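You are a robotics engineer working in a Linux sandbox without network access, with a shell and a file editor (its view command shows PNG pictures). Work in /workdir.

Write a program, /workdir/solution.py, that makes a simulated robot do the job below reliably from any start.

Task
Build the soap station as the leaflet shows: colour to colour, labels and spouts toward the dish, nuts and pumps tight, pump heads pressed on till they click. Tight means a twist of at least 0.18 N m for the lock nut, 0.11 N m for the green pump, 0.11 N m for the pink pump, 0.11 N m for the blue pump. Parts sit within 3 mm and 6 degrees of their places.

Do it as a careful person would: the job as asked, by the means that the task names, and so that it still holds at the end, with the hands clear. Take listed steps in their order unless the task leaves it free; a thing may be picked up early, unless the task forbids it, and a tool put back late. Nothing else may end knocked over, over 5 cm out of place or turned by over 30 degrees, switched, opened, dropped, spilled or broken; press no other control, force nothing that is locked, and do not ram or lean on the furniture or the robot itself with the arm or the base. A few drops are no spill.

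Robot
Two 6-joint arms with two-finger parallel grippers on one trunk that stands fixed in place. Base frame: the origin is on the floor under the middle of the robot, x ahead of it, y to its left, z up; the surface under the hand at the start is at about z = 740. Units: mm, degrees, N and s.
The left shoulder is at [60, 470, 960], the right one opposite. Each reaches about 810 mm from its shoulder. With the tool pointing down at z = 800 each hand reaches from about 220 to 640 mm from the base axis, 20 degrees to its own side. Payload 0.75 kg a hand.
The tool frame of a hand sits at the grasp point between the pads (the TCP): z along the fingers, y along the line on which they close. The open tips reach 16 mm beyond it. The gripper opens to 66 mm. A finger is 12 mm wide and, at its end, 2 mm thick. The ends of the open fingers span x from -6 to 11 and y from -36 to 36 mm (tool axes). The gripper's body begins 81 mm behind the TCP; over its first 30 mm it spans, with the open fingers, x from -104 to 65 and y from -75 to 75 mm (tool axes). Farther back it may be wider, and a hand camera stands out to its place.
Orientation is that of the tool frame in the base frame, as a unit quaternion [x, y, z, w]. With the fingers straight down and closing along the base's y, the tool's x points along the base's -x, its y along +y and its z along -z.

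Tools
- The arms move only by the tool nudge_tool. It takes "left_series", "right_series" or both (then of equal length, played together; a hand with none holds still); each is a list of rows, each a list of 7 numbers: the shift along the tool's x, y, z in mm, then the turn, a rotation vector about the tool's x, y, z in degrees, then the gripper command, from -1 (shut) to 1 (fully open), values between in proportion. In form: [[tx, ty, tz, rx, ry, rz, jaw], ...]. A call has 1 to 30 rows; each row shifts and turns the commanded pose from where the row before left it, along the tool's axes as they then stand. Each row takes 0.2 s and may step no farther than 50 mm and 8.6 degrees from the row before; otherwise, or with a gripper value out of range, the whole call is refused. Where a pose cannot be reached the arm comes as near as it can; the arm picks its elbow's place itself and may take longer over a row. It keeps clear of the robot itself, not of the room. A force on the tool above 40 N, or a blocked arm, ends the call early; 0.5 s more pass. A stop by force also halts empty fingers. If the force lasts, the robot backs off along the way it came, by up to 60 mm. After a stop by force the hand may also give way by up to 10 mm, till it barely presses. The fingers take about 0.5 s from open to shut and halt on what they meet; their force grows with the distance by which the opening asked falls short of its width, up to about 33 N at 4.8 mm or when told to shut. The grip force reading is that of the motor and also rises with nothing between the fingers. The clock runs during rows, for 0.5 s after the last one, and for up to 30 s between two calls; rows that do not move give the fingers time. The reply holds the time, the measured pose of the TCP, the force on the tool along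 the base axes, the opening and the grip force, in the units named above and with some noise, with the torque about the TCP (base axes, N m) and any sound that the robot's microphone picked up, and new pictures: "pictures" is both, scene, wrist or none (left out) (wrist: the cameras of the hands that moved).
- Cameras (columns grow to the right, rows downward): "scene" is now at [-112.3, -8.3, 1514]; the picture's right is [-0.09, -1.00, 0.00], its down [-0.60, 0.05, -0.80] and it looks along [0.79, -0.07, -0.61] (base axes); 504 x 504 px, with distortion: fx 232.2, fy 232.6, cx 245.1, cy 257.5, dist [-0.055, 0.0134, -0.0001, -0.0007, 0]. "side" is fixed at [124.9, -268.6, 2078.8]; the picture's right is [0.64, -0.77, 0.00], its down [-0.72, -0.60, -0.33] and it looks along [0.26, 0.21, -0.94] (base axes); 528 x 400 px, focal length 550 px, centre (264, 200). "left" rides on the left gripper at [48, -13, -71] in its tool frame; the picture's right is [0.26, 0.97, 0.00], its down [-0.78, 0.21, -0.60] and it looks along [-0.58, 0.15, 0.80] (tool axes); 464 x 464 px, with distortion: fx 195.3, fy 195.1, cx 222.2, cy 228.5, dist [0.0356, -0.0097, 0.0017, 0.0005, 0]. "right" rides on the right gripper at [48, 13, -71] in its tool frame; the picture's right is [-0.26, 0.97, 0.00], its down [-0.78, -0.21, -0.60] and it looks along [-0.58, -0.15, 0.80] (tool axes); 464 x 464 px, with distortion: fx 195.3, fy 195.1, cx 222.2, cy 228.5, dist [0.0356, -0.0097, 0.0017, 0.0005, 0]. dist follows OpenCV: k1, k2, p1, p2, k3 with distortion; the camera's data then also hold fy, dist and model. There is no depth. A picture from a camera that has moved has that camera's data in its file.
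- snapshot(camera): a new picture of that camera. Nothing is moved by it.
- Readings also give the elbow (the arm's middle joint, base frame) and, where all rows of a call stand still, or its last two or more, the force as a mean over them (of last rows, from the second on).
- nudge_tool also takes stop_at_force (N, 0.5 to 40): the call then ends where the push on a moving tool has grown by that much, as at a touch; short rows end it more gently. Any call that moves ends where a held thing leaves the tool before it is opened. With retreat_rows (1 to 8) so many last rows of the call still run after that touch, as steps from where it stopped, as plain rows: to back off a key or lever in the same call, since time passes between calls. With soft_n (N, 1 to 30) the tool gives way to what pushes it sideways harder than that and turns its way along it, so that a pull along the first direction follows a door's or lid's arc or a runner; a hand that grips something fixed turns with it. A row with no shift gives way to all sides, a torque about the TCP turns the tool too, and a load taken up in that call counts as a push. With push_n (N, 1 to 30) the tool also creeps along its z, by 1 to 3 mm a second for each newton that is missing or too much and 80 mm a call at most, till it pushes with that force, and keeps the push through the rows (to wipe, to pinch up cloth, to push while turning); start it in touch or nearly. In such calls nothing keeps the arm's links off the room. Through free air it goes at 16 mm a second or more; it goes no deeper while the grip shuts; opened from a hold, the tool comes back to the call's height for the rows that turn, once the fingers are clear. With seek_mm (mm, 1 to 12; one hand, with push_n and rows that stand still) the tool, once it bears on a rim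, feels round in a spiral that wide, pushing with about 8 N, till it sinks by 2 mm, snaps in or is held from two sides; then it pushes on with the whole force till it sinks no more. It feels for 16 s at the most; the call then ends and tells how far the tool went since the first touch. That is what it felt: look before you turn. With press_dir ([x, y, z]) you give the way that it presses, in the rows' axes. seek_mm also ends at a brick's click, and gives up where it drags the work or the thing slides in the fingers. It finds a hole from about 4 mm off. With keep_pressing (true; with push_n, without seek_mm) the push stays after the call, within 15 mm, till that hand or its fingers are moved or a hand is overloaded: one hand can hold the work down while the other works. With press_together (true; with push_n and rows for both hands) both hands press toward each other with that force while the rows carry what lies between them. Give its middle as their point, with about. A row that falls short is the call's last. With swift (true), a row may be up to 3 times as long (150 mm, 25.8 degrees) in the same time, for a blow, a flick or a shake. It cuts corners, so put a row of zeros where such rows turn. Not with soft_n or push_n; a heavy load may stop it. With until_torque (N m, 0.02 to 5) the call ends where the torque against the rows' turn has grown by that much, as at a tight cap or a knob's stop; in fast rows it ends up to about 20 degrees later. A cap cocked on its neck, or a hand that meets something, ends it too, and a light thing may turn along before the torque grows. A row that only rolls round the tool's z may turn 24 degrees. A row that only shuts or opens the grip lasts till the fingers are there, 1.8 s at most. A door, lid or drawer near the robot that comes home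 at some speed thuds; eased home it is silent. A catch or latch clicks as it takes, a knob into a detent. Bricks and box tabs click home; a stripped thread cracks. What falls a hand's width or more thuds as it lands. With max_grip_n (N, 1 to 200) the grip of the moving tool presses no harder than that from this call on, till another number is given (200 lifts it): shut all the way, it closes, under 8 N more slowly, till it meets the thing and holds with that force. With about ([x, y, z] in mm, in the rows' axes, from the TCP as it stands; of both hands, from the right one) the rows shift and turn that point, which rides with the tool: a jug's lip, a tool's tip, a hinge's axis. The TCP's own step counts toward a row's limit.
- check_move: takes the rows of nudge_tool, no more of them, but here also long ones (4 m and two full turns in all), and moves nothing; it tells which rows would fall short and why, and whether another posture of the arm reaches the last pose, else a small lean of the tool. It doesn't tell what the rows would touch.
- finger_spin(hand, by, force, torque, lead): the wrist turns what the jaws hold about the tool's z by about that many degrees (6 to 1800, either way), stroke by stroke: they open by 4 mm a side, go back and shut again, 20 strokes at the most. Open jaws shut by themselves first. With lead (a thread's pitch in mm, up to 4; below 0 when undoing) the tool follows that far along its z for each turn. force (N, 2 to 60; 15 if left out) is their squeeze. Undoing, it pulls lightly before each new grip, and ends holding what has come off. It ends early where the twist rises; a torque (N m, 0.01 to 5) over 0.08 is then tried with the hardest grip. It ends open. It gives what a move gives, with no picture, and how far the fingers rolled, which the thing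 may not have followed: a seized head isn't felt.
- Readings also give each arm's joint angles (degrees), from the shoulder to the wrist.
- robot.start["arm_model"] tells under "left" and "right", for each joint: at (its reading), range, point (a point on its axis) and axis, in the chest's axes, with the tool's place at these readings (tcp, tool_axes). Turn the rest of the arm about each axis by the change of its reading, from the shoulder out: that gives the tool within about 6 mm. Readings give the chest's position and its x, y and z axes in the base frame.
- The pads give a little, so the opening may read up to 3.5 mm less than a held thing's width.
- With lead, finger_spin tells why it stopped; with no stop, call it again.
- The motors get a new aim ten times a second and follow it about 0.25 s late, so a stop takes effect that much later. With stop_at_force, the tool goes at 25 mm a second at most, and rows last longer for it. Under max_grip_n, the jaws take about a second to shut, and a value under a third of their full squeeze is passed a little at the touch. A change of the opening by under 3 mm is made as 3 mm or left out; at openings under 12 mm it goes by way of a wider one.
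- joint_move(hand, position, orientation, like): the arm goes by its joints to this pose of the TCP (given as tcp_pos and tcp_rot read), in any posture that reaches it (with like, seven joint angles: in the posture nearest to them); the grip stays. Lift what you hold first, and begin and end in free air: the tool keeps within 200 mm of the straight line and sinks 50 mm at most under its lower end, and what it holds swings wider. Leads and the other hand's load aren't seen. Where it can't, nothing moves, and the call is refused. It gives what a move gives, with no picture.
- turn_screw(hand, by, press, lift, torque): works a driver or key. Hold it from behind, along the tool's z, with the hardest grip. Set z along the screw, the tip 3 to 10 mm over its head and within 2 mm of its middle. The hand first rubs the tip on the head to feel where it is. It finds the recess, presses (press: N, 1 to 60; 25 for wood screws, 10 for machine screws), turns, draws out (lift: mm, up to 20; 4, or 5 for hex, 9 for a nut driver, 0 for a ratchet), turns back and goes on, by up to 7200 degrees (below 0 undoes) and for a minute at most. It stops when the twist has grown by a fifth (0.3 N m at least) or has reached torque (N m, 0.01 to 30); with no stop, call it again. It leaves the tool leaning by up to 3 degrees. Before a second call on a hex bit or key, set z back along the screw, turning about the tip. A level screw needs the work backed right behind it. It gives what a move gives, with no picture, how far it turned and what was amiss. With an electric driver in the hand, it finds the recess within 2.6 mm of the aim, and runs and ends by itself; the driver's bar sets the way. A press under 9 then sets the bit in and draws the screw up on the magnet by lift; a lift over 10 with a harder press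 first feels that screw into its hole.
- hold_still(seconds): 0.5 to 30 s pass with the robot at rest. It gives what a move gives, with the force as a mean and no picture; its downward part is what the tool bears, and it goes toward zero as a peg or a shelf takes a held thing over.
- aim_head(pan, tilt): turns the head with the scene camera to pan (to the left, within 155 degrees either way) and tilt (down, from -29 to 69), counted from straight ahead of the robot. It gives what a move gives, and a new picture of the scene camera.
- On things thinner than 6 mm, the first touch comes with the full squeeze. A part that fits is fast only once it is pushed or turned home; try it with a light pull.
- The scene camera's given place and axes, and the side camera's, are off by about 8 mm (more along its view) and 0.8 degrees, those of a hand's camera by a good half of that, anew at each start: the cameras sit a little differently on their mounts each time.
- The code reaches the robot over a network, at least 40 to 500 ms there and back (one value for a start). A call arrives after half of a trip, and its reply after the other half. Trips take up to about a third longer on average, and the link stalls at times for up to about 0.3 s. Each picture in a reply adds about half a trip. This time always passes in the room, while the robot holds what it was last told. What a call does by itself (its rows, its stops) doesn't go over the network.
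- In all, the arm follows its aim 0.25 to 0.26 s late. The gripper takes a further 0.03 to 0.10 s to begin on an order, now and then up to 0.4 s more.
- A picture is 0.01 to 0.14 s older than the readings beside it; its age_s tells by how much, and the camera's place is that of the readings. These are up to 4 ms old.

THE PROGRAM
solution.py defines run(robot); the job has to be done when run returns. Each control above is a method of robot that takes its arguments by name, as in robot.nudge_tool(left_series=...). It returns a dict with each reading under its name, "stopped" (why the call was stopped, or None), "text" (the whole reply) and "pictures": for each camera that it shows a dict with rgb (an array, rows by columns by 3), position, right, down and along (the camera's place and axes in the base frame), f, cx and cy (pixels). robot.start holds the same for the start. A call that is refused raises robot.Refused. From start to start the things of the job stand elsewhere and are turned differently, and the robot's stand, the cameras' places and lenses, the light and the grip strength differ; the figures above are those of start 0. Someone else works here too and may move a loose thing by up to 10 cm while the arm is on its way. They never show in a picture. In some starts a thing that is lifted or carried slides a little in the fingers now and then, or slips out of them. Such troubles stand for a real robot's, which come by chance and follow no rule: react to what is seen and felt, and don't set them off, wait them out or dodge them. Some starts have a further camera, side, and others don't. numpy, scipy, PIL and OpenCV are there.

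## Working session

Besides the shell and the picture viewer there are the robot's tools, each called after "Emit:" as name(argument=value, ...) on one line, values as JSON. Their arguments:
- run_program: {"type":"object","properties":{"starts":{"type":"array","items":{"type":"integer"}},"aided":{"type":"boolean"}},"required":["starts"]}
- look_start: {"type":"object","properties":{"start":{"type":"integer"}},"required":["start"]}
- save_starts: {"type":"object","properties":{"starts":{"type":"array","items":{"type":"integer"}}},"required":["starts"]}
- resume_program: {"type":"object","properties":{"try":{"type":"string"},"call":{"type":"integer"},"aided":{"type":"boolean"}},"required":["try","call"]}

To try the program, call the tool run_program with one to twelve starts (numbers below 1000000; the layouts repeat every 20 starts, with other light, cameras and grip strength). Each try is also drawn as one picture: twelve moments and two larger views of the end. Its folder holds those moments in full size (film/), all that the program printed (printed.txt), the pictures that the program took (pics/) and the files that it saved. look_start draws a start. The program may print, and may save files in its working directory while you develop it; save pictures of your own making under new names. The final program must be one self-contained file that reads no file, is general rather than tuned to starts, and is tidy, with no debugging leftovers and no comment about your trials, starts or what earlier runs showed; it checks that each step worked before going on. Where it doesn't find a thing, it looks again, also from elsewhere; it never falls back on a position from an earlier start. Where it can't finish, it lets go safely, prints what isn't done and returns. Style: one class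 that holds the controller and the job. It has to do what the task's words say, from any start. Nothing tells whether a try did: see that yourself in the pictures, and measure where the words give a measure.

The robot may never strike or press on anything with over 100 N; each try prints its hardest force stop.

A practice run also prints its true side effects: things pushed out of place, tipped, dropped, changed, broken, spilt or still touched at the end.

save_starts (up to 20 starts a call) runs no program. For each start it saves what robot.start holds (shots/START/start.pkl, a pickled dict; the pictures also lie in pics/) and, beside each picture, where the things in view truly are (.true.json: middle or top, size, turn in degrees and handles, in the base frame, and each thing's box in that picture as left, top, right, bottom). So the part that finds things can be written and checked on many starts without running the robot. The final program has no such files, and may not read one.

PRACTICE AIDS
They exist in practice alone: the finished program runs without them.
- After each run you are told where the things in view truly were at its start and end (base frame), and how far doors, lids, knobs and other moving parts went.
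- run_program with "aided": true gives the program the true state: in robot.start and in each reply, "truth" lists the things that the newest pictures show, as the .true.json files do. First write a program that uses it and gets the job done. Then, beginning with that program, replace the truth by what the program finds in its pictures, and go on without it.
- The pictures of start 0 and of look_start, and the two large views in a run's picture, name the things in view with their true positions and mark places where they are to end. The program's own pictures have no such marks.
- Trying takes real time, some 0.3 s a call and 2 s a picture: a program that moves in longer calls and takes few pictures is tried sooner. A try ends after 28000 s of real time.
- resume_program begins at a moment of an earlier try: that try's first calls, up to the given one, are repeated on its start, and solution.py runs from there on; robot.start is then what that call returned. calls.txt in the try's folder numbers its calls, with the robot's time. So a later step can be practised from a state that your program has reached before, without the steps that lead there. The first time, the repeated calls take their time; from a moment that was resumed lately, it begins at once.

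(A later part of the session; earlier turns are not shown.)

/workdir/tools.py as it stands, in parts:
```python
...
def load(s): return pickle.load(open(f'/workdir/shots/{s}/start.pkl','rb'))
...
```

```bash
cd /workdir && cat src/h_job.py src/z_run.py dev_tail.py build.py
```

```text
    # ------------------------------------------------------------ the job

    def off_seat(self, thing, pose=None):
        return untwist(inv(self.pose_of(self.things['stand']) @ thing.seat) @ (self.pose_of(thing) if pose is None else pose))

    def sits(self, thing, pose):
        """Whether a thing at this pose lies in its place on the stand, or ready to be screwed or pressed down there."""
        off, kind = self.off_seat(thing, pose), thing.kind
        turned = abs(off[5]) if thing.model.period else 0
        rise = off[2] - kind.rest - 1.5 if kind.rest else off[2] + abs(off[4]) * RAD * thing.model.corners[:, 0].max()
        return norm(off[:2]) < (4 if kind.rest else 2.8) and rise < 3.2 and norm(off[3:5]) < 6 and turned < 5

    def free_spots(self, thing):
        """Poses in, between and just beside the trays in which a thing can rest with room round it."""
        points, spots = self.obstacles(thing), []
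        rests = [rest for rest in thing.kind.poses if abs(place(rest, thing.model.corners)[:, 2].min()) < 1.5]
        low, high = sorted(tray.pose[1, 3] for tray in self.trays)
        for rest, _ in itertools.product(rests, range(1500)):
            x, y, yaw = self.rng.uniform((self.front + 45, low - 90, 0), (self.front + 285, high + 200, 360))
            spot = upright(x, y, self.floor_at((x, y, TABLE)), yaw) @ rest
            if place(spot, thing.model.corners)[:, 0].min() > self.front + 30 and all(
                    gap_to(points, [(thing.model, shift(z=z) @ spot)], 14) >= 14 for z in (0, 35, 70)):
                spots.append(spot)
        if thing.parent is not None and thing.kind.lift < 50 and self.floor_at(thing.origin[:3, 3]) == TRAY_FLOOR:
            spots.append(thing.origin)
        if not spots:
            raise Trouble(f'there is no room for the {thing.name}')
        return np.array(spots)

    def plan_relay(self, thing, goals, arms, choice):
        """The best way to set a thing down, best in a tray, where it can be taken in a way that suits one of the goals."""
        kind, start, spots = thing.kind, None if thing.parent else self.pose_of(thing), self.free_spots(thing)
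        first, second = (np.array([grip.pose for grip in ways]) for ways in (choice, kind.grips))
        there = [(0 if start is None else self.awkwardness(arm, start @ first, 30))
                 + self.awkwardness(arm, spots[:, None] @ first, 30) for arm in arms]
        onward = [self.awkwardness(arm, spots[:, None] @ second, kind.lift) + np.minimum(
            self.awkwardness(arm, np.array(goals)[:, None] @ second, self.headroom(thing)).min(0),
            [15 + grip.tilt ** 2 / 400 for grip in kind.grips]) for arm in self.arms]
        outside = 1.5 * np.array([self.floor_at(spot[:3, 3]) == TABLE for spot in spots])
        hopes, way = np.min(there, (0, 2)) + np.minimum(np.min(onward, (0, 2)), 30) + outside, Record(cost=np.inf)
        for k in itertools.takewhile(lambda k: hopes[k] < way.cost - 0.5, np.argsort(hopes)[:40]):
            other = self.plan(thing, start, [spots[k]], arms, choice)
            if other.cost < way.cost:
                other.cost += outside[k] + min(self.plan(thing, spots[k], goals, self.arms).cost, 30)
            way = min(way, other, key=lambda way: way.cost)
        return way

    def relay(self, thing, way):
        """Carries a thing to a free spot and sets it down."""
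        def above(height):
            return shift(z=height) @ way.goal @ inv(thing.pose)

        if way.cost == np.inf:
            raise Trouble(f'the {thing.name} cannot be moved to a better place')
        note('relay', thing.name, way.cost, way.arm.name, way.grip.tilt, untwist(way.goal))
        arm = self.fetch(thing, way)
        self.see(self.travel(arm, above(30), look=True), thing)
        self.slide(arm, above(8), 8)
        self.lower(arm, (self.pose_of(arm) - above(0))[2, 3], 4, 2)
        self.see(self.release(arm, None, way.goal, (3, 3, 3, 3, 3, 3)), thing)
        self.inspect(thing)

    def fetch(self, thing, way):
        if not way.arm.held:
            self.make_room(way.arm)
            self.take(way.arm, thing, way.grip)
        return way.arm

    @staticmethod
    def present_grip(arm):
        return Record(pose=inv(arm.held.pose), width=arm.width, tilt=0, cost=0)

    def put(self, step):
        """Carries a thing to its seat on the stand, or else prepares for that."""
        stand, thing = self.things['stand'], self.things[step.name]
        goals = [self.pose_of(stand) @ step.seat @ turn(Z, yaw) for yaw in range(0, 360, thing.model.period or 15)]
        if thing.parent is None:
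            arms, choice, lying = self.arms, [*thing.kind.grips, *thing.kind.makeshifts], thing.pose[2, 2] < 0.7
            way = self.plan(thing, thing.pose, goals, arms)
        else:
            arms, choice, lying = [thing.parent], [self.present_grip(thing.parent)], False
            way = self.plan(thing, None, goals, arms, choice) if step.tries % 3 else Record(cost=np.inf)
        detour = self.plan_relay(thing, goals, arms, choice) if way.cost > (4 if lying else DETOUR) else Record(cost=np.inf)
        if way.cost < min(detour.cost + (-3 if lying and step.tries < 4 else 1), 2 * DETOUR):
            note('plan', thing.name, way.cost, way.arm.name, way.grip.tilt)
            thing.seat = inv(self.pose_of(stand)) @ way.goal
            self.seat(self.fetch(thing, way), [self.things[name] for name in step.hosts])
        elif detour.cost < 30 or step.stuck or lying or thing.parent:
            self.relay(thing, detour)
            step.stuck, step.costs = [], None
        else:
            note('stuck', thing.name)
            step.stuck.append(self.pose_of(stand))

    def seat(self, arm, hosts):
        """Brings the held thing over its seat, lowers it in and lets go."""
        stand, thing, kind = self.things['stand'], arm.held, arm.held.kind

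        def above(height):
            offsets = [place(host.pose, host.model.corners[:, 2].max() * Z) - host.seat[:3, 3] for host in hosts]
            aside = np.mean(offsets or [ORIGIN], 0) * (1, 1, 0)
            return shift(z=height) @ self.pose_of(stand) @ shift(*aside) @ thing.seat @ inv(thing.pose)

        tube = -thing.model.corners[:, 2].min()
        if self.watch(self.travel(arm, above(kind.entry + tube + 22), look=True), stand, *hosts, thing)[0].lost:
            raise Trouble('the stand is not where it was')
        if tube > 1:
            self.steer(arm, lambda: above(kind.entry + tube + 8), [stand, *hosts, thing], place(thing.pose, -tube * Z), 2)
            self.watch(self.slide(arm, above(kind.entry + tube - 25), 8, look=True), stand, *hosts, thing)
        clicks = self.clicks
        self.insert(arm, above, [stand, *hosts])
        if kind is KINDS['head']:
            self.bear_down(arm, thing, clicks)
        pose = inv(self.pose_of(stand)) @ above(0 if thing.clicked else kind.rest) @ thing.pose
        self.watch(self.release(arm, stand, pose, kind.play), stand, thing)
        note('left', self.off_seat(thing))

    def view_stand(self, count, *things):
        """Pictures of the stand and of these things on it, each with the stand's pose in it."""
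        stand, views = self.things['stand'], []
        centre = place(self.pose_of(stand), 50 * Z)
        for view in self.look_round(self.nearest_arm(centre), centre, count, (230, 290)):
            fit = self.watch(view, stand, *things)[0]
            if fit.good:
                views.append(Record(**vars(view), stand=fit.pose))
        if len(views) < 2:
            raise Trouble('the stand is not where it was')
        return views

    def confirm(self, thing, views=()):
        """Compares a thing's place on the stand with other poses; if it clearly lies elsewhere, it counts as loose."""
        for again in (False, True):
            views = [*views, *self.view_stand(5)] if again or not views else views
            for view in views:
                view.pose = self.pose_of(self.things['stand']) @ inv(view.stand)
            home = fit_views(views, thing.model, self.pose_of(thing), thing.kind.play, self.bodies(thing))
            rival = fit_freely(views, thing.model, home.pose, self.bodies(thing))
            best = rival if rival.share > home.share + 0.09 else home
            note('confirm', thing.name, 'share %.2f' % home.share, self.off_seat(thing, home.pose), 'share %.2f' % rival.share, self.off_seat(thing, rival.pose))
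            if best.share > 0.45 and self.sits(thing, best.pose) or thing.twist or thing.clicked:
                return
        if best.share > thing.kind.plain:
            self.add_thing(thing.name, best.pose, (1, 1, 1, 1, 1, 2))
        else:
            self.search(thing.name, self.add_thing(thing.name, best.pose, np.ones(6)).pose[:3, 3], views)

    def done(self, step):
        thing = self.things[step.name]
        return thing.parent is self.things['stand'] and {
            'put': True, 'screw': self.tight(thing), 'press': thing.clicked}[step.action]

    def pending(self):
        return [step for panel in self.panels for step in panel if not self.done(step)]

    def advance(self):
        """Works on the first step that is not done, with the stand where the arms reach best."""
        steps = self.pending()
        step, thing = steps[0], self.things[steps[0].name]
        stand = self.things['stand']
        astray = thing.parent is None and gap_to(place(thing.pose, thing.model.skin), [(stand.model, stand.pose)], 3) < 3
        for _ in range(0 if astray or any(arm.held for arm in self.arms) else 6):
            goal = self.best_place(steps)
            if goal is None:
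                break
            self.shift_stand(goal)
        if step.action == 'put':
            self.put(step)
        elif step.action == 'screw':
            self.screw(thing)
        else:
            self.press(thing, step.tries > 2)

    def clear_hands(self):
        """After a mishap: opens the fingers that carry nothing, and raises the hands."""
        for arm in self.arms:
            self.relax(arm)
            if arm.held and arm.width < max(arm.span - 5, arm.span / 3):
                self.add_thing(arm.held.name, self.pose_of(arm.held), np.ones(6))
                arm.held = None
            if not arm.held and arm.jaw == -1 and arm.width > 3:
                self.set_jaws(arm, arm.width + 12)
            if self.pose_of(arm)[2, 3] < 940:
                self.rise(arm, 50 + 45 * (arm.held is not None and arm.held.kind.lift > 50))

    def recover(self, step):
        """Finds out how things are after a step went wrong."""
        self.clear_hands()
        stand, thing = self.things['stand'], self.things[step.name]
        self.inspect(stand)
        if thing.parent is stand:
            self.confirm(thing)
        elif thing.parent is None:
            was, step.costs = thing.pose[:3, 3], None
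            if norm(self.search(thing.name, was).pose[:3, 3] - was) < 5:
                thing.least = 0.36
        else:
            self.make_room(thing.parent)
            self.cov[np.ix_(thing.slot, thing.slot)] += 0.3 * self.slack(thing)
            for view in self.look_round(thing.parent, place(self.pose_of(stand), 22 * Z), 3):
                self.watch(view, stand, thing)

    def review(self, panel):
        """Looks at what a panel of the leaflet has added, and takes up again what is amiss."""
        things = [self.things[step.name] for step in panel if step.action == 'put']
        views = self.view_stand(3, *things)
        for thing in things:
            self.confirm(thing, views)
            if thing.name.endswith('bottle') and thing.parent and self.labels(thing, views)[0] < -0.5:
                if self.labels(thing, views + self.view_stand(5)).argmax():
                    self.find_label(self.add_thing(thing.name, self.pose_of(thing), np.ones(6)), views)

    def assemble(self):
        for panel in self.panels:
            troubled, step = False, panel[0]
            while not all(step.checked for step in panel):
                step = step if troubled else next((step for step in panel if not self.done(step)), panel[-1])
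                step.tries += 1
                if step.tries > 10:
                    raise Trouble(f'the {step.name} was tried too often')
                try:
                    if troubled:
                        self.recover(step)
                    elif not self.done(step):
                        self.advance()
                    else:
                        self.review(panel)
                        for other in panel:
                            other.checked = self.done(other)
                    troubled = False
                    self.checkpoint(step.action + ' ' + step.name)
                except Trouble as trouble:
                    note('TROUBLE', trouble)
                    troubled = True

    def prepare(self):
        self.survey()
        pumps = sorted(COLOURS, key=lambda colour: self.things[colour + ' pump'].pose[2, 2] < 0.7)
        self.panels, self.places = leaflet_steps(self.pockets, pumps), self.stand_places()
        self.checkpoint('surveyed')

    def retire(self):
        """Sets down what a hand still holds, and takes the hands away from the work."""
        self.clear_hands()
        for arm in self.arms:
            if arm.held:
                self.relay(arm.held, self.plan_relay(arm.held, [arm.held.origin], [arm], [self.present_grip(arm)]))
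        for arm in self.arms:
            self.park(arm)

    def work(self):
        for task in (self.prepare, self.assemble):
            try:
                task()
            except (Trouble, self.robot.Refused) as trouble:
                print('Stopped:', trouble)
                break
        try:
            self.retire()
        except (Trouble, self.robot.Refused) as trouble:
            print('The hands could not be cleared:', trouble)
        left = ', '.join(f'{step.action} {step.name}' for step in self.pending()) if self.panels else 'all of the job'
        print(f'Not done: {left}.' if left else 'The soap station is built.')
def run(robot):
    SoapStation(robot).work()


# ======================================================================== development harness
import pickle, time, traceback, base64, zlib
np.set_printoptions(precision=2, suppress=True, linewidth=200)
NAMES = {'soap station stand': 'stand', 'drip dish': 'dish', 'drip grid': 'grid', 'lock bar': 'bar', 'pump bottle tray': 'left tray',
         'soap stand tray': 'right tray', 'soap station leaflet': 'leaflet', 'lock nut': 'nut'}
for _c in COLOURS:
    NAMES.update({_c + ' pump bottle': _c + ' bottle', _c + ' pump': _c + ' pump', _c + ' pump head': _c + ' head'})
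LOG = Record(calls=[], fits=[], lines=[], shots=0, t=0.0, states={}, truth={}, quiet=True)


def note(*words):
    LOG.lines.append('%3d %6.1f ' % (len(LOG.calls), LOG.t) + ' '.join(str(w) for w in words))
    if not LOG.quiet:
        print(LOG.lines[-1])


class Logged:
    def __init__(self, robot):
        self.robot, self.Refused, self.start = robot, robot.Refused, robot.start
        LOG.start = {k: v for k, v in robot.start.items()}

    def __getattr__(self, name):
        if name == 'truth': raise AttributeError(name)
        def call(**args):
            try:
                r = getattr(self.robot, name)(**args)
            except self.Refused as e:
                LOG.calls.append((name, args, str(e))); note('REFUSED', name, e); raise
            light = {k: v for k, v in r.items() if k != 'pictures'}
            light['pictures'] = {c: {**{k: v for k, v in p.items() if k != 'rgb'}, 'sum': int(np.asarray(p['rgb']).sum())} for c, p in r.get('pictures', {}).items()}
            LOG.calls.append((name, args, light)); LOG.t = r.get('time_s', LOG.t)
            if r.get('pictures') and r.get('truth'): self.truth = {i: t for i, t in enumerate(r['truth'])}
            if r.get('stopped'): note('STOPPED', name, r['stopped'])
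            known = ('time_s', 'left_', 'right_', 'head pan', 'chest', 'head pan', 'left joints', 'right joints', 'truth', 'text', 'pictures', 'stopped', 'stops so far')
            extra = {k: v for k, v in r.items() if not k.startswith(known)}
            if extra: note(name, extra)
            return r
        return call


def true_pose(t):
    name = NAMES.get(t['name'], '')
    pose = upright(*t['centre'][:2], t['foot_top_z'][0], t['yaw'])
    if name.endswith('pump'): pose = pose @ shift(z=70)
    if name.endswith('head'): pose = pose @ shift(y=21.5)
    if name.endswith('tray'): pose = pose @ turn(Z, 90)
    return pose




class Dev(SoapStation):
    def match(self, view, model, pose, dependence, behind=(), doubt=0.0):
        fit = super().match(view, model, pose, dependence, behind, doubt)
        fit.name = next((n for n, t in self.things.items() if t.model is model and np.allclose(self.pose_of(t), pose)), 'fingers')
        fit.view, fit.expected, fit.wide = view, inv(self.pose_of(view.arm) @ view.arm.mount) @ pose, np.ndim(doubt) > 0 and np.abs(doubt).max() > 0
        return fit

    def absorb(self, fit, least):
        super().absorb(fit, least); view = fit.view
        LOG.fits.append(dict(call=len(LOG.calls), name=fit.name, arm=view.arm.name, expected=fit.expected, pose=fit.pose, good=fit.good, cov=fit.cov,
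                             width=view.arm.width, mount=view.arm.mount, cam=self.pose_of(view.arm) @ view.arm.mount, q=view.arm.q, share=fit.share,
                             world={n: self.pose_of(t) for n, t in self.things.items()}))
        if fit.count or fit.share: note('   fit', fit.name, ({1: 'SLID', 0.1: 'ok crept'}.get(getattr(fit, 'slid', 0), 'ok ')) if fit.good else 'BAD', 'share %.2f n %d off %.1f' % (fit.share, fit.count, fit.off), fit.away.round(1))
        return fit

    def follow(self, arm, path, look=False, push=None, **options):
        q0, aim0 = arm.q, arm.aim
        view = super().follow(arm, path, look, push, **options)
        if getattr(LOG, 'moves', False): note('      want', path[-1] - q0, 'err', arm.q - path[-1], 'tcp', (self.tool_at(arm, arm.q) - self.tool_at(arm, path[-1]))[:3, 3].round(1))
        return view

    def checkpoint(self, label):
        state = {k: v for k, v in vars(self).items() if k not in ('robot', 'views', 'reply')}
        for t in self.things.values(): t.model = t.kind = None
        LOG.states[len(LOG.calls)] = pickle.dumps(state)
        self.relink()
        note('=====', label)
        if hasattr(self.robot, 'truth'):
            T = self.robot.truth; st = next((true_pose(t) for t in T.values() if NAMES.get(t['name'], '') == 'stand'), None)
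            for t in T.values():
                if st is not None and label.split(' ', 1)[-1].rstrip(' 12') == NAMES.get(t['name'], ''): note('  truth', t['name'], untwist(inv(st) @ true_pose(t)).round(1)[[0, 1, 2, 5]])

    def restore(self, blob):
        vars(self).update(pickle.loads(blob))
        self.relink()

    def relink(self):
        for n, t in self.things.items(): t.model, t.kind = model_of(n), kind_of(n)


def run(robot):
    t0 = time.process_time()
    if STATE:
        job = Dev.__new__(Dev); job.robot, job.views = Logged(robot), []; LOG.calls += [('', {}, '')] * BASE
        job.restore(zlib.decompress(base64.b64decode(STATE))); job.read(robot.start)
    else:
        job = Dev(Logged(robot))
    try:
        experiment(job)
    except Exception:
        note(traceback.format_exc()[-500:]); print(traceback.format_exc()[-150:])
    note('cpu %.0f' % (time.process_time() - t0))
    if LOG.quiet:
        pickle.dump(vars(LOG), open('log.pkl', 'wb')); open('trace.txt', 'w').write('\n'.join(LOG.lines) + '\n')
    return job
"""build.py final | build.py EXP.py [RUN CALL]"""
import sys,glob,pickle,zlib,base64
src='\n\n'.join(open(f).read() if not open(f).read().startswith('    ') else '\0'+open(f).read() for f in sorted(glob.glob('/workdir/src/[a-z]_*.py'))).replace('\n\n\0','\n')
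if sys.argv[1]!='final':
    state=''
    if len(sys.argv)>2:
        state=base64.b64encode(zlib.compress(pickle.load(open(f'runs/{sys.argv[2]}/log.pkl','rb'))['states'][int(sys.argv[3])])).decode()
    src+=open('/workdir/dev_tail.py').read()+'\n\nSTATE = %r\nBASE = %d\n\n'%(state,int(sys.argv[3]) if state else 0)+open(sys.argv[1]).read()
if sys.argv[1]=='final':
    import re
    src=''.join(l for l in src.splitlines(True) if not re.match(r'\s*(note\(|self\.checkpoint\()',l))
compile(src,'solution.py','exec'); open('/workdir/solution.py','w').write(src); print(len(src.split('\n')),'lines')
```

```bash
cd /workdir && cat src/b_vision.py src/b_xsearch.py; cat tr.py
```

```text
# ---------------------------------------------------------------- outlines of things
# An outline is a table of samples along a thing's edges. Each has a point, the edge's direction,
# the normals of the two faces that meet there, the radius of the rounding between them, and the
# colour contrast that is expected across it: against the background, and between the two faces.

PLANES = 14
NONE = (0, 0, 0, 0)
BRIGHT = (1 / 75, 1 / 75, 1 / 75, 0)
FAINT = (1 / 40, 1 / 40, 1 / 40, 0)
DARK = (-1 / 50, -1 / 50, -1 / 50, 0)
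EITHER = (1 / 50, 1 / 50, 1 / 50, 1)
WOOD = (1 / 25, 0, -1 / 25, 0)
HUE = {'green': (-1 / 22, 1 / 15, -1 / 47, 0), 'pink': (1 / 22, -1 / 22, 0, 0), 'blue': (-1 / 22, 0, 1 / 22, 0)}


def edge(a, b, face, other, outer, crease=NONE, radius=0.0, step=3.0):
    a, b = np.array(a, float), np.array(b, float)
    count = max(1, round(norm(b - a) / step))
    points = a + np.outer((np.arange(count) + 0.5) / count, b - a)
    return np.c_[points, np.tile(np.r_[unit(b - a), face, other, radius, outer, crease], (count, 1))]


def ring(centre, radius, face, outer, crease=NONE, hole=False, rounding=0.0, step=2.5):
    """The rim of a disc or of a hole in a face that looks up (face 1) or down (face -1)."""
    count = max(12, round(2 * np.pi * radius / step))
    rows = []
    for angle in np.arange(count) * 360 / count:
        out = heading(angle)
        wall = -out if hole else out
        rows.append(np.r_[centre + out * radius - rounding * (wall + face * Z), np.cross(Z, out),
                          face * Z, wall, rounding, outer, crease])
    return np.array(rows)


def rectangle(x, y, z, face, outer, crease=NONE, hole=False, radius=0.0, corner=1.5, step=3.0):
    """The rim of a rectangular face or of a hole in a face; x and y are its extents."""
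    s, rows = -1 if hole else 1, []
    for side, i in ((-1, 0), (1, 1)):
        level, across, along = z - face * radius, y[i] - side * s * radius, x[i] - side * s * radius
        rows.append(edge((x[0] + corner, across, level), (x[1] - corner, across, level),
                         face * Z, side * s * Y, outer, crease, radius, step))
        rows.append(edge((along, y[0] + corner, level), (along, y[1] - corner, level),
                         face * Z, side * s * X, outer, crease, radius, step))
    return np.vstack(rows)


def corners(x, y, z, outer, radius=0.0, step=3.0):
    """The four upright edges of a box."""
    return np.vstack([edge((x[i] - a * radius, y[j] - b * radius, z[0]), (x[i] - a * radius, y[j] - b * radius, z[1]),
                           a * X, b * Y, outer, NONE, radius, step)
                      for (i, a), (j, b) in itertools.product(((0, -1), (1, 1)), repeat=2)])


def barrel(x, y, z, radius, outer, step=2.5):
    """The sides of an upright cylinder."""
    return corners((x - radius, x + radius), (y - radius, y + radius), z, outer, radius, step)


def solid(points):
    """The convex body round these points: its corners, its bounding planes and samples of its skin."""
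    hull = ConvexHull(np.array(points, float))
    planes = np.unique(hull.equations.round(3), axis=0)
    skin = []
    for triangle in hull.points[hull.simplices]:
        count = int(np.ptp(triangle, axis=0).max() / 4) + 1
        a, b = np.nonzero(np.tri(count + 1)[::-1])
        skin.append(np.c_[a, b, count - a - b] @ triangle / count)
    skin = np.vstack(skin)
    return Record(corners=hull.points[hull.vertices], planes=np.resize(planes, (PLANES, 4)),
                  skin=skin[np.unique((skin / 3.5).round(), axis=0, return_index=True)[1]])


def box(x, y, z):
    return solid(list(itertools.product(x, y, z)))


def cylinder(x, y, z, radius):
    return solid([heading(angle) * radius + (x, y, level) for angle in range(0, 360, 30) for level in z])


def shape(edges, solids, **traits):
    corners, skin = (np.vstack([getattr(body, part) for body in solids]) for part in ('corners', 'skin'))
    centre = (corners.min(0) + corners.max(0)) / 2
    return Record(edges=np.vstack(edges), planes=np.array([body.planes for body in solids]), corners=corners,
                  skin=skin, centre=centre, size=norm(corners - centre, axis=1).max(), **traits)


def distances(planes, points):
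    """How far each point lies outside the nearest of these solids, at least; below zero inside."""
    return (planes[..., :3] @ points.T + planes[..., 3:]).max(1).min(0)


def hidden(planes, points, eye, grow=-1.2):
    """Which of the points lie behind one of these solids, seen from the eye."""
    start = planes[..., :3] @ points.T + planes[..., 3:] - grow
    fall = start - (planes[..., :3] @ eye + planes[..., 3] - grow)[..., None] + 1e-9
    enter, leave = np.where(fall > 0, start / fall, 0).max(1), np.where(fall < 0, start / fall, 1).min(1)
    return (np.minimum(leave, 1) > np.maximum(enter, 0)).any(0)


def visible_edges(model, eye):
    """Point, direction, inward direction and contrast of the samples that show from the eye."""
    e = model.edges
    centre, along, face, other, radius = e[:, :3], e[:, 3:6], e[:, 6:9], e[:, 9:12], e[:, 12:13]
    sight = unit(eye - centre)
    first, second = (face * sight).sum(1) > 0, (other * sight).sum(1) > 0
    outer = first != second
    out = unit(np.cross(along, sight))
    out *= np.sign((out * (face + other)).sum(1, keepdims=True))
    points = centre + radius * np.where(outer[:, None], out, unit(face + other))
    inward = np.where(outer[:, None], -out, -other)
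    cue = np.where(outer[:, None], e[:, 13:17], e[:, 17:21])
    keep = (first | second) & cue.any(1)
    keep[keep] = ~hidden(model.planes, points[keep], eye)
    return points[keep], along[keep], inward[keep], cue[keep]


# ---------------------------------------------------------------- pictures

GAMMA = 2.2


def make_view(picture):
    fy = picture.get('fy', picture['f'])
    axes = Rotation.from_matrix(np.array([picture['right'], picture['down'], picture['along']]).T).as_matrix()
    rgb = np.asarray(picture['rgb'], np.float32)
    return Record(rgb=rgb, light=cv2.GaussianBlur((rgb / 255) ** GAMMA, (0, 0), 0.6), blurred={},
                  pose=frame(axes, picture['position']), covered=np.zeros(rgb.shape[:2], np.float32),
                  matrix=np.array([[picture['f'], 0, picture['cx']], [0, fy, picture['cy']], [0, 0, 1]]),
                  dist=np.asarray(picture.get('dist', np.zeros(5)), float), things=[])


def pixels(view, points):
    """Where points, given in the camera's frame, show in the picture."""
    depth = np.maximum(points[..., 2], 1e-3)
    x, y = np.clip(points[..., 0] / depth, -1.6, 1.6), np.clip(points[..., 1] / depth, -1.6, 1.6)
    k1, k2, p1, p2, k3 = view.dist
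    r2 = x * x + y * y
    gain = 1 + r2 * (k1 + r2 * (k2 + r2 * k3))
    u = x * gain + 2 * p1 * x * y + p2 * (r2 + 2 * x * x)
    v = y * gain + p1 * (r2 + 2 * y * y) + 2 * p2 * x * y
    return np.stack([u, v], -1) * view.matrix.diagonal()[:2] + view.matrix[:2, 2]


def rays(view, uv):
    flat = cv2.undistortPoints(np.asarray(uv, float).reshape(-1, 1, 2), view.matrix, view.dist).reshape(-1, 2)
    return np.c_[flat, np.ones(len(flat))]


def on_level(view, uv, z):
    """The points at height z that show at these pixels."""
    ray = rays(view, uv) @ view.pose[:3, :3].T
    return view.pose[:3, 3] + ray * (z - view.pose[2, 3]) / np.minimum(ray[:, 2:], -1e-3)


def lookup(image, uv, outside=None):
    grid = np.asarray(uv, np.float32).reshape(len(uv), -1, 2)
    border = (dict(borderMode=cv2.BORDER_REPLICATE) if outside is None
              else dict(borderMode=cv2.BORDER_CONSTANT, borderValue=(outside,) * 4))
    return cv2.remap(image, grid, None, cv2.INTER_LINEAR, **border).reshape(uv.shape[:-1] + image.shape[2:])


def blurred(view, sigma):
    if sigma not in view.blurred:
        view.blurred[sigma] = cv2.GaussianBlur(view.rgb, (0, 0), sigma)
    return view.blurred[sigma]


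def in_sight(view, points, behind=()):
    """Which points (camera frame) are in the picture and clear of the fingers and of other things."""
    uv = pixels(view, points)
    clear = (points[:, 2] > 10) & (lookup(view.covered, uv, 1) < 0.5)
    clear &= (uv > 3).all(1) & (uv < np.array(view.rgb.shape[1::-1]) - 4).all(1)
    for model, pose in behind:
        centre, back = place(pose, model.centre), inv(pose)
        near = clear & (norm(np.cross(unit(points), centre), axis=1) < model.size + 2)
        if near.any():
            clear[near] = ~hidden(model.planes, place(back, points[near] - 3 * unit(points[near])), back[:3, 3], 0.7)
    return clear


def project_edges(view, model, pose, behind):
    """A model's visible samples in the picture: pixel, inward normal, contrast, and motion per unit twist."""
    points, along, inward, cue = visible_edges(model, inv(pose)[:3, 3])
    if len(points):
        keep = in_sight(view, place(pose, points), behind)
        points, along, inward, cue = points[keep], along[keep], inward[keep], cue[keep]
    if len(points) < 6:
        return None
    uv = pixels(view, place(pose, points))
    slope = np.stack([pixels(view, place(pose, points + 0.1 * axis)) - uv for axis in (X, Y, Z)], -1) / 0.1
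    tangent = np.einsum('nij,nj->ni', slope, along)
    normal = unit(tangent[:, ::-1] * (1, -1))
    normal *= np.sign(np.einsum('ni,nij,nj->n', normal, slope, inward))[:, None]
    motion = np.concatenate([slope, np.cross(points[:, None], slope) * RAD], -1)
    return Record(uv=uv, normal=normal, cue=cue, motion=motion, points=points,
                  weight=np.minimum(norm(tangent, axis=1), 1.0))


def contrast(image, uv, normal, cue, gap):
    """The contrast across the edge at uv (samples by trials), in units of a plain edge."""
    step = normal[:, None] * gap
    value = np.einsum('nkc,nc->nk', lookup(image, uv + step) - lookup(image, uv - step), cue[:, :3])
    return np.where(cue[:, 3:] > 0, np.abs(value), value)


def search_pose(view, model, pose, cov, behind=()):
    """Searches the poses that cov allows for the one whose outline best lies on the picture's edges."""
    rng = np.random.default_rng(0)
    start, root = pose, np.linalg.cholesky(cov + 1e-9 * np.eye(6))
    mean, factor = np.zeros(6), np.eye(6) * 1.2
    for _ in range(7):
        pose = start @ twist(root @ mean)
        seen = project_edges(view, model, pose, behind)
        if seen is None:
            break
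        pick = slice(None, None, len(seen.uv) // 130 + 1)
        motion = seen.motion[pick] @ root
        reach = np.sqrt(((motion @ factor) ** 2).sum((1, 2)).mean())
        if reach < 0.8:
            break
        sigma = float(np.clip(round(reach / 5), 1, 4))
        trials = rng.standard_normal((900, 6)) @ factor.T
        trials[0] = 0
        uv = seen.uv[pick, None] + (motion @ trials.T).transpose(0, 2, 1)
        value = contrast(blurred(view, sigma), uv, seen.normal[pick], seen.cue[pick], 1.2 * sigma)
        value = value / (np.abs(value) + 1) * (1 - lookup(view.covered, uv, 1))
        score = np.average(value, 0, seen.weight[pick]) - 0.004 * ((mean + trials) ** 2).sum(1)
        best = trials[np.argsort(-score)[:25]]
        centre = best[:3].mean(0)
        factor = np.linalg.cholesky(0.6 * (best - centre).T @ (best - centre) / len(best) + 0.05 * factor @ factor.T)
        mean = mean + centre
    return start @ twist(root @ mean)


def find_edges(view, seen, reach):
    """For each sample: how far inward the picture's edge lies (pixels), and how plain it is (0 to 1)."""
    offsets = np.arange(-reach - 1.5, reach + 1.75, 0.5)
    uv = seen.uv[:, None] + offsets[:, None] * seen.normal[:, None]
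    side = seen.normal[:, None, ::-1] * (1, -1)
    light = sum(lookup(view.light, uv + k * side) for k in (-1, 0, 1)) / 3
    inner, outer = light[:, 4:], light[:, :-4]
    seeming, linear = (np.einsum('nkc,nc->nk', step, seen.cue[:, :3]) for step in (
        255 * (inner ** (1 / GAMMA) - outer ** (1 / GAMMA)), inner - outer))
    seeming, linear = (np.where(seen.cue[:, 3:] > 0, np.abs(a), a) for a in (seeming, linear))
    before, mid, after, seeming = linear[:, :-2], linear[:, 1:-1], linear[:, 2:], seeming[:, 1:-1]
    peak = (mid >= before) & (mid > after) & (seeming > 0.2) & (lookup(view.covered, uv[:, 3:-3], 1) < 0.5)
    plain = np.where(peak, seeming / (np.abs(seeming) + 1), 0)
    k = np.argmax(plain * np.exp(-0.5 * (offsets[3:-3] / reach) ** 2), 1)
    before, mid, after, plain = (a[np.arange(len(k)), k] for a in (before, mid, after, plain))
    return offsets[k + 3] + np.clip(0.25 * (after - before) / np.maximum(2 * mid - before - after, 1e-9), -1, 1), plain


def fit_pose(view, model, pose, cov, behind=(), search=True):
    """Fits a model to a picture, from a pose (camera frame) whose covariance is cov (model frame).

    The result tells the pose, its covariance, what the picture alone says of it (info), the share of
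    the outline that was found, and how far the pose lies from the one expected (in deviations).
    """
    expected, prior = pose, inv(cov + 1e-8 * np.eye(6))
    if search:
        pose = search_pose(view, model, pose, cov, behind)
    for reach in (4, 3, 2.5, 2):
        seen = project_edges(view, model, pose, behind)
        if seen is None:
            return Record(pose=expected, cov=cov, info=np.zeros((6, 6)), pull=np.zeros(6), share=0.0, count=0, shown=0, off=0.0)
        offset, plain = find_edges(view, seen, reach)
        slope = np.einsum('ni,nij->nj', seen.normal, seen.motion)
        away, step = untwist(inv(expected) @ pose), np.zeros(6)
        for _ in range(4):
            miss = offset - slope @ step
            weight = 2 * seen.weight * plain / (1 + (miss / (0.3 * reach)) ** 2) ** 2
            info = (slope.T * weight) @ slope
            step = np.linalg.solve(info + prior, slope.T @ (weight * offset) - prior @ away)
        pose = pose @ twist(step)
    away = untwist(inv(expected) @ pose)
    found = np.minimum(2.5 * plain, 1) * (np.abs(miss) < 1.0)
    return Record(pose=pose, cov=inv(info + prior), info=info, pull=slope.T @ (weight * miss),
                  share=np.average(found, 0, seen.weight), count=(found * seen.weight).sum(), shown=seen.weight.sum(),
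                  off=np.sqrt(away @ prior @ away))

# ---------------------------------------------------------------- finding a thing anywhere


def edge_field(views, grid, z, cue):
    """The edges that the views show at height z, as complex numbers over a grid; of twice the angle where either contrast will do."""
    total, count = 0, 0
    for view in views:
        points = place(inv(view.pose), np.dstack([grid, np.full(grid.shape[:2], z)]))
        uv = pixels(view, points)
        free = (1 - lookup(view.covered, uv, 1)) * (points[..., 2] > 10)
        down, across = np.gradient(lookup(blurred(view, 1.0), uv) @ np.float32(cue[:3]))
        slope = down + 1j * across
        total = total + free * slope / (np.abs(slope) + 0.3) * (slope / (np.abs(slope) + 1e-6) if cue[3] else 1)
        count = count + free
    return (total / np.maximum(count, 0.6 * len(views))).astype(np.complex64)


def likely_poses(views, model, rest, centre, radius, cell):
    """Yields the poses, like rest but turned and within radius of centre, where a model's outline from above shows best."""
    outline = Record(edges=model.edges.copy(), planes=model.planes)
    outer, crease = outline.edges[:, 13:17], outline.edges[:, 17:]
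    crease[crease.any(1)] = outer[crease.any(1) & ((outer * crease).sum(1) < 0)] = EITHER
    points, _, inward, cues = visible_edges(outline, place(inv(rest), 5000 * Z))
    points, inward = place(rest, points), unit((inward @ rest[:3, :3].T)[:, :2]) @ (1, 1j)
    pick = slice(None, None, len(points) // 70 + 1)
    spots, levels, inward, cues = points[pick, :2] @ (1, 1j) / cell, (points[pick, 2] / 3).round() * 3, inward[pick], cues[pick]
    inner, margin = int(radius / cell), int(np.abs(spots).max()) + 2
    steps = cell * np.arange(-inner - margin, inner + margin + 1)
    grid = np.dstack(np.meshgrid(centre[0] + steps, centre[1] + steps, indexing='ij'))
    field = functools.cache(lambda z, cue: edge_field(views, grid, z, cue))
    period = model.period if rest[2, 2] > 0.9 else 360
    yaws = np.linspace(0, period, int(period * RAD * margin / 2.5) + 1, endpoint=False)
    scores = np.zeros((len(yaws), 2 * inner + 1, 2 * inner + 1), np.float32)
    for score, spin in zip(scores, np.exp(1j * yaws * RAD)):
        for spot, z, normal, cue in zip(spots * spin, levels, inward * spin, cues):
            i, j = margin + round(spot.real), margin + round(spot.imag)
            part = field(z, tuple(cue))[i:i + len(score), j:j + len(score)]
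            score += (part * np.complex64(normal ** -(1 + cue[3]))).real
    for _ in range(60):
        k, i, j = np.unravel_index(scores.argmax(), scores.shape)
        yield upright(*grid[margin + i, margin + j], 0, yaws[k]) @ rest
        scores[np.abs(wrap(yaws - yaws[k], period or 360)) < 25, max(i - 2, 0):i + 3, max(j - 2, 0):j + 3] = -np.inf


def fit_views(views, model, pose, sigmas, others):
    """Fits a model to several pictures at once; tells the pose, and the share and number of outline samples found."""
    cov, jitter = spread(sigmas, frame(pose[:3, :3].T)), spread((0.7, 0.7, 0.7, 0.3, 0.3, 0.3))
    start, doubt = pose, cov
    for _ in range(2):
        info, pull, fits = inv(cov), -inv(cov) @ untwist(inv(start) @ pose), []
        for view in views:
            camera = inv(view.pose)
            fit = fit_pose(view, model, camera @ pose, doubt + jitter, [(other, camera @ at) for other, at in others], False)
            trust = inv(np.eye(6) + fit.info @ jitter)
            info, pull = info + trust @ fit.info, pull + trust @ (fit.info @ untwist(inv(camera @ pose) @ fit.pose) + fit.pull)
            fits.append(fit)
        pose, doubt = pose @ twist(np.linalg.solve(info, pull)), inv(info)
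    count = sum(fit.count for fit in fits)
    return Record(pose=pose, count=count, share=count / (sum(fit.shown for fit in fits) + 10))


def fit_freely(views, model, pose, others):
    """The best fit to several pictures near a pose, however the thing leans."""
    seeds = [pose]
    for view in views[-4:]:
        camera, doubt = inv(view.pose), spread((5, 5, 4, 4, 4, 4))
        seeds.append(view.pose @ search_pose(view, model, camera @ pose, doubt, [(other, camera @ at) for other, at in others]))
    return max((fit_views(views, model, seed, (2.5, 2.5, 3, 5, 5, 3), others) for seed in seeds), key=lambda fit: fit.share)


def label_evidence(views, pose, hue, others):
    """Above zero as far as the views show a label on a bottle's front face, below zero as far as they show none."""
    levels = np.repeat([12, 16, 20, 76, 78, 35, 42, 49, 56, 63], 5)
    spots, evidence = place(pose, np.c_[np.tile(np.linspace(-11, 11, 5), 10), np.full(50, -22.2), levels]), 0.0
    for view in views:
        camera, facing = inv(view.pose), unit(view.pose[:3, 3] - spots[37]) @ -pose[:3, 1]
        clear = in_sight(view, place(camera, spots), [(model, camera @ at) for model, at in others])
        if facing > 0.12 and clear[:25].sum() > 3 and clear[25:].sum() > 6:
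            colours = lookup(view.rgb, pixels(view, place(camera, spots))[None])[0]
            tint = colours @ hue[:3] / (colours.mean(1) + 1) * 100
            plain, middle = np.median(tint[:25][clear[:25]]), np.median(tint[25:][clear[25:]])
            if plain > 1:
                evidence += np.clip(1.2 - 2 * middle / plain, -1, 1) * min(facing / 0.3, 1) * min(clear[25:].mean() * 2, 1)
    return evidence
import sys,re
run=sys.argv[1]; a=int(sys.argv[2]) if len(sys.argv)>2 else 0; b=int(sys.argv[3]) if len(sys.argv)>3 else 99999; mode=sys.argv[4] if len(sys.argv)>4 else ''
out=[]
for l in open(f'/workdir/runs/{run}/trace.txt'):
    w=l.split()
    if not w: continue
    if not w[0].isdigit(): out.append(l.rstrip()[:160]); continue
    if not a<=int(w[0])<=b or 'stops so far' in l: continue
    t=' '.join(w[2:]); t=re.sub(r'-?\d+\.\d*(e-?\d+)?',lambda m:('%.2f'%float(m[0]) if 'share' in t[:m.start()][-7:] or 'torque' in t or 'twist' in t else '%.1f'%float(m[0])).replace('.0 ',' '),t); t=re.sub(r'-?0\.0\b','0',t).replace('[ ','[').replace(' ]',']'); t=re.sub(r'\.0\b','',t)
    if w[2]=='fit' and (' ok ' in t and 'f' not in mode or 'fingers' in t): continue
    if w[2] in('locate','label') and int(w[0])<30: continue
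    if 's' in mode and w[2] not in ('TROUBLE','STOPPED','truth','relay','drag','plan','twist','confirm','REFUSED','cpu','locate'): continue
    if w[2]=="sunk" and out and "v" not in mode: out[-1]+=' >'+t[5:].strip('[]').split()[2]; continue
    if w[2]=='lag' and 'v' not in mode: out[-1]+=' '+t[4:]; continue
    if w[2]=="roll" and out and "v" not in mode: out[-1]+=' %s:%s'%(w[3].split('.')[0],w[5][:4]); continue
    out.append(w[0]+' '+t[:150])
print('\n'.join(out))
```

```bash
cd /workdir && python tr.py 028_start191 430 570 | grep -v "fit " | cut -c1-190
```

```text
430 hover [-0.4 -0.2 18 0.3 0.3 -0.1] >14.4 >10.3 >8.6
434 down [-0.4 -0.7 8.5 -0.1 0.1 0.1]
436 left [0 -0.1 8.4 0 0 0]
436 ===== put nut 1
436 truth lock nut [-226.9 -181.3 4 -175]
436 truth lock nut [-105.7 35.7 113 -149]
436 relay nut 2 8.8 right 40 [476.7 -120.4 744 0 0 116.8]
445 gripped nut 2 23.7 of 24.6 [-0.8 2.2 0.8 0 -0.4 -0.5]
453 ===== put nut 2
453 truth lock nut [-246.9 -10.2 4 -57]
453 truth lock nut [-105.7 35.7 113 -149]
453 relay nut 2 8 right 0 [475.5 -115 744 0 0 142.2]
462 gripped nut 2 23.5 of 24.6 [-0.4 -0.8 0.5 0.2 0.1 0.5]
470 ===== put nut 2
470 truth lock nut [-240.7 -12.8 4 -29]
470 truth lock nut [-105.7 35.7 113 -149]
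470 relay nut 2 7.7 right 0 [483 -112 744 0 0 29.5]
480 gripped nut 2 23.8 of 24.6 [0.3 1.1 -0.6 0.2 0.4 0]
488 ===== put nut 2
488 truth lock nut [-237.2 -19.6 4 -141]
488 truth lock nut [-105.7 35.7 113 -149]
488 plan nut 2 8.9 left 50
497 gripped nut 2 23.8 of 24.6 [0.8 -1.1 -0.6 0 -0.3 0.2]
501 hover [0 0.1 18.7 -0.2 0.1 0] >15.8 >15 >14.9 >15.1
510 hover [-0.2 -0.2 17.6 0.1 -0.3 0.3] >12.9 >8.6
513 down [-0.9 1.4 8.5 0.1 -0.1 -0.4]
515 left [-0.4 0.3 8.6 -0.1 -0.1 0]
515 ===== put nut 2
515 truth lock nut [105.9 34.5 113 170]
515 truth lock nut [-105.7 34.7 113 -148]
524 stroke 0 left left [0.2 -0.3 8] [-1.2 1.1 0.8 -0.2 0 0.1] 23.7 144:0.16 -144:-0.1
536 stroke 1 left left [0.2 -0.3 7.4] [2.8 -0.4 -2.4 0.4 0.5 0.2] 24 143:0.10 -144:-0.1
544 stroke 2 left left [0.3 -0.2 6.2] [1 0.3 -0.3 -0.1 0.1 0] 24 143:0.14 -144:-0.1
554 stroke 3 left left [0.3 -0.2 4.7] [-3.2 -8 -1.7 2.4 -1.4 -1] 0
554 TROUBLE the nut 1 is not in the fingers
562 locate stand share 0.36 n 396 [419.8 112.4 740.3 -0.1 -2 67.4] 0
567 locate stand share 0.29 n 307 [430.5 109.4 742.1 -0.2 -0.6 63.8] 0
```

```bash
cd /workdir && python tr.py 028_start191 512 556 fv | cut -c1-170; python - <<'E'
import pickle,numpy as np
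np.set_printoptions(precision=1,suppress=True,linewidth=200)
L=pickle.load(open('runs/028_start191/log.pkl','rb'))
for i in range(515,556):
    n,a,r=L['calls'][i]
    st=[t for t in r.get('truth',[]) if t['name']=='soap station stand'] if r['pictures'] else []
    print(i+1,len(a.get('left_series',[])),np.array(r['left_tcp_pos']),np.array(r['left_joint angles'])[[3,5,6]],r['left_grip_width'],np.array(r['left_force']),(np.array(st[0]['centre']),st[0]['yaw']) if st else '')
E
```

```text
512 sunk [-1.1 1.4 8.6 0.4 0 0.1]
513 down [-0.9 1.4 8.5 0.1 -0.1 -0.4]
515 fit stand ok share 0.85 n 143 off 1.3 [0.3 0.4 -0.1 0.1 0 0.1]
515 fit nut 2 ok share 0.89 n 76 off 1.6 [-0.5 0.4 0.9 -0.2 -0.1 0]
515 left [-0.4 0.3 8.6 -0.1 -0.1 0]
515 ===== put nut 2
515 truth lock nut [105.9 34.5 113 170]
515 truth lock nut [-105.7 34.7 113 -148]
517 fit stand ok share 0.91 n 111 off 1.1 [-0.6 0.1 -0.1 0 0 0]
517 fit bar ok share 0.82 n 122 off 0.8 [-0.2 0.1 -0.1 0 0 0.1]
517 fit nut 1 ok share 0.48 n 35 off 2.1 [0.2 -0.5 -0.6 0.1 0 0]
519 fit stand ok share 0.89 n 105 off 0.5 [-0.1 0.1 -0.1 0 0 0]
519 fit bar ok share 0.84 n 118 off 0.5 [0 0.1 0.1 0 0 0]
519 fit nut 1 ok share 0.57 n 43 off 0.7 [-0.1 -0.1 -0.1 0 0 0]
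521 fit stand ok share 0.88 n 98 off 0.8 [0 0.3 0 0 0 0.1]
521 fit bar ok share 0.75 n 84 off 1.1 [0 0.2 0.2 -0.1 0 0]
521 fit nut 1 ok share 0.58 n 48 off 0.8 [0.1 0.1 0.2 0 0 0]
524 stroke 0 left left [0.2 -0.3 8] [-1.2 1.1 0.8 -0.2 0 0.1] 23.7
526 roll 144.50 torque 0.16 23.40
529 roll -144.70 torque -0.13 37.40
529 fit stand ok share 0.89 n 99 off 2.3 [-0.1 0.8 -0.2 0.1 0 -0.2]
530 fit stand ok share 0.89 n 101 off 1.6 [-0.1 0.5 0 0 0 -0.2]
530 fit bar ok share 0.78 n 88 off 2 [0 0.4 0.3 0 0.1 -0.1]
530 fit nut 1 ok share 0.59 n 48 off 1.1 [-0.2 0.2 0.8 0 -0.1 0]
532 fit stand ok share 0.87 n 97 off 1.4 [0 0.4 -0.1 0 0 -0.1]
532 fit bar ok share 0.78 n 93 off 1.8 [-0.1 0.4 0.2 0 0 -0.1]
532 fit nut 1 ok share 0.55 n 45 off 0.9 [-0.2 0.1 -0.1 0 -0.1 0]
533 fit stand ok share 0.89 n 100 off 0.9 [0 -0.2 0.2 -0.1 0 -0.1]
533 fit bar ok share 0.81 n 99 off 0.9 [0.1 0.1 0.2 0 0 0]
533 fit nut 1 ok share 0.53 n 43 off 0.2 [0 0 0 0 0 0]
536 stroke 1 left left [0.2 -0.3 7.4] [2.8 -0.4 -2.4 0.4 0.5 0.2] 24
537 roll 143.80 torque 0.11 23.50
539 roll -144.40 torque -0.11 37.40
539 fit stand ok crept share 0.89 n 100 off 1.4 [-1.5 1.6 0 0 0 0.1]
541 fit stand ok share 0.89 n 100 off 1.3 [0 -0.5 0 0 0 -0.3]
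541 fit bar ok share 0.82 n 87 off 2.3 [0.1 -0.8 -0.2 0.1 0 0]
541 fit nut 1 ok share 0.59 n 49 off 0.5 [0 0.1 0.6 0 0 -0.1]
544 stroke 2 left left [0.3 -0.2 6.2] [1 0.3 -0.3 -0.1 0.1 0] 24
545 roll 143.80 torque 0.14 24.00
547 roll -144.00 torque -0.16 37.40
547 fit stand SLID share 0.72 n 74 off 3.7 [-4.7 15.8 0.2 -0.1 0 -6.8]
549 fit stand SLID share 0.71 n 74 off 4 [-8.5 14.6 0.3 -0.2 -0.2 -8.4]
549 fit bar SLID share 0.73 n 135 off 4.5 [-1.8 5.7 -1.2 -1.5 -0.5 0]
549 fit nut 1 BAD share 0.46 n 11 off 2.6 [-0.8 -1.4 -1.2 0.5 -0.4 0.2]
551 fit stand SLID share 0.60 n 73 off 3.2 [-9.3 10 0 0 -0.2 -5.7]
551 fit bar BAD share 0.09 n 11 off 0.4 [0.1 0.2 0.1 0 0.1 -0.1]
551 fit nut 1 BAD share 0.27 n 11 off 1.2 [0 0.7 1.7 -0.2 0.1 -0.1]
553 fit stand SLID share 0.51 n 62 off 3 [-4.9 13.8 0.4 0 -0.1 3.1]
553 fit bar BAD share 0.10 n 13 off 0.4 [-0.2 0.3 0.1 0 -0.1 0]
553 fit nut 1 BAD share 0.29 n 16 off 1.8 [-1.1 -0.2 -2.2 0.2 -0.4 -0.1]
554 stroke 3 left left [0.3 -0.2 4.7] [-3.2 -8 -1.7 2.4 -1.4 -1] 0
554 TROUBLE the nut 1 is not in the fingers
516 30 [437.6  26.7 920. ] [ 32.6  92.3 144.6] 38.7 [-13.2  16.   -2.7] 
517 1 [437.7  26.8 920. ] [ 32.6  92.3 144.7] 38.7 [-10.7  14.2  -2.7] (array([479., 128., 800.]), 86.0)
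518 4 [438.9  27.3 897.8] [ 37.6  87.6 145.1] 38.7 [ 8.  -8.9 -0.5] 
519 2 [437.9  25.9 898.1] [ 37.6  87.5 144.7] 38.7 [ 6.9 -8.9 -1.5] (array([479., 128., 800.]), 86.0)
520 5 [438.   27.2 862. ] [ 42.5  82.  145.3] 38.7 [ 1.8 -1.3  3.9] 
521 2 [437.3  26.6 860. ] [ 42.9  81.6 144.9] 38.7 [-3.9  6.   1.6] (array([479., 128., 800.]), 86.0)
522 3 [437.1  26.8 867.1] [ 42.5  82.3 144.9] 38.7 [ 7.5 -8.4 -3.3] 
523 3 [435.9  27.4 863.3] [ 43.2  81.9 144.8] 38.7 [ 0.4 -1.3  3. ] 
524 2 [436.8  27.7 863.2] [ 43.2  81.8 144.8] 23.7 [-2.   3.6  2.9] 
525 4 [436.8  27.7 863.2] [ 44.   81.1 144.8] 23.7 [-7.7 10.5  5.5] 
526 13 [435.7  26.4 860.5] [  43.2   81.6 -144.5] 23.4 [ 2.  -2.6  6.3] 
527 4 [435.6  26.4 860.5] [  43.1   81.7 -144.9] 23.4 [-6.   6.3 -2.6] 
528 2 [435.3  25.1 860.9] [  43.1   81.5 -144.9] 37.4 [ 5.2 -8.3  1.7] 
529 13 [437.4  25.6 861.7] [ 43.   81.4 144.6] 37.4 [ 5.9 -6.6  0.4] (array([479., 128., 800.]), 86.0)
530 2 [436.4  27.2 861.5] [ 43.   81.9 144.7] 37.4 [-1.3  0.8 -0.2] (array([479., 128., 800.]), 86.0)
531 2 [438.   26.3 864.4] [ 42.4  82.  144.7] 37.4 [-0.3  1.2 -5.1] 
532 2 [437.3  25.2 865.2] [ 42.4  81.9 144.8] 37.4 [ 5.1 -5.5 -3.7] (array([479., 128., 800.]), 86.0)
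533 2 [437.5  25.6 870.6] [ 42.   82.7 144.8] 37.4 [-5.2  6.2 -2.5] (array([479., 128., 800.]), 86.0)
534 4 [438.3  25.4 861.6] [ 42.9  81.2 144.8] 37.4 [-3.7  4.7  3. ] 
535 3 [438.7  24.7 866.5] [ 41.9  82.1 144.8] 37.4 [ 0.  -0.9 -4.7] 
536 2 [437.7  23.8 866.6] [ 42.1  81.9 144.8] 24.0 [ 14.8 -17.8  -0.8] 
537 13 [438.3  24.  867.1] [  41.9   82.  -143.8] 23.5 [-5.5  8.  -1.7] 
538 2 [438.7  23.1 868.4] [  41.9   81.8 -144.7] 37.4 [ 3.3 -3.2 -3.1] 
539 13 [439.1  22.7 872.2] [ 41.3  82.3 144.3] 37.4 [-4.3  5.5 -3. ] (array([478., 126., 800.]), 85.0)
540 3 [435.8  25.3 861.9] [ 42.8  81.8 144.8] 37.4 [ 2.7 -2.8  2.3] 
541 2 [435.4  25.1 861.7] [ 42.8  81.8 144.9] 37.4 [0.4 1.5 2.9] (array([478., 126., 800.]), 85.0)
542 3 [435.2  24.  867.2] [ 42.2  82.4 144.9] 37.4 [ 2.4 -2.7 -4.1] 
543 3 [435.2  24.2 864.7] [ 42.3  82.2 144.9] 37.4 [ 1.6 -0.2  4.9] 
544 2 [435.7  24.3 864.4] [ 42.2  82.2 144.9] 24.0 [-7.9 11.2  2.5] 
545 13 [436.   24.4 861.8] [  42.6   81.7 -143.8] 24.0 [ 7.3 -8.2  7.7] 
546 2 [436.1  24.1 861.8] [  42.7   81.6 -144.2] 38.1 [ 5.8 -7.3  1.1] 
547 13 [444.1  33.  860.5] [ 42.7  81.9 143.9] 37.4 [-4.4 10.6  1.8] (array([461., 122., 800.]), 78.0)
548 5 [419.8  34.2 863.3] [ 53.5  76.4 145.1] 37.4 [ 15.  -12.8  -0.3] 
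549 2 [408.4  31.  863.8] [ 54.   77.3 142.8] 37.4 [ 8.1 -4.1 -2. ] (array([443., 117., 801.]), 70.0)
550 5 [373.2  29.7 862. ] [ 64.4  71.6 144.9] 37.4 [ 12.5 -13.8  -2.6] 
551 2 [372.3  29.7 862.8] [ 64.6  71.6 145.5] 37.4 [ 5.3 -2.7 -4.5] (array([425., 113., 803.]), 64.0)
552 4 [345.8  27.4 862.9] [ 69.4  69.6 145. ] 37.9 [  7.7 -12.9  -1.9] 
553 2 [353.5  32.9 863.9] [ 69.8  69.3 147. ] 38.1 [  7.7 -12.5  -2.1] (array([408., 114., 802.]), 67.0)
554 2 [353.6  33.4 863.8] [ 70.2  69.  147.1] 0.0 [  9.  -11.6  -1.5] 
555 4 [352.7  33.9 862.8] [ 70.4  68.9 147.1] 0.0 [ 6.8 -8.5 -0.7] 
556 8 [347.1  34.  910.3] [ 66.9  76.  147.1] 0.0 [ 1.4  0.  -4. ] 
```

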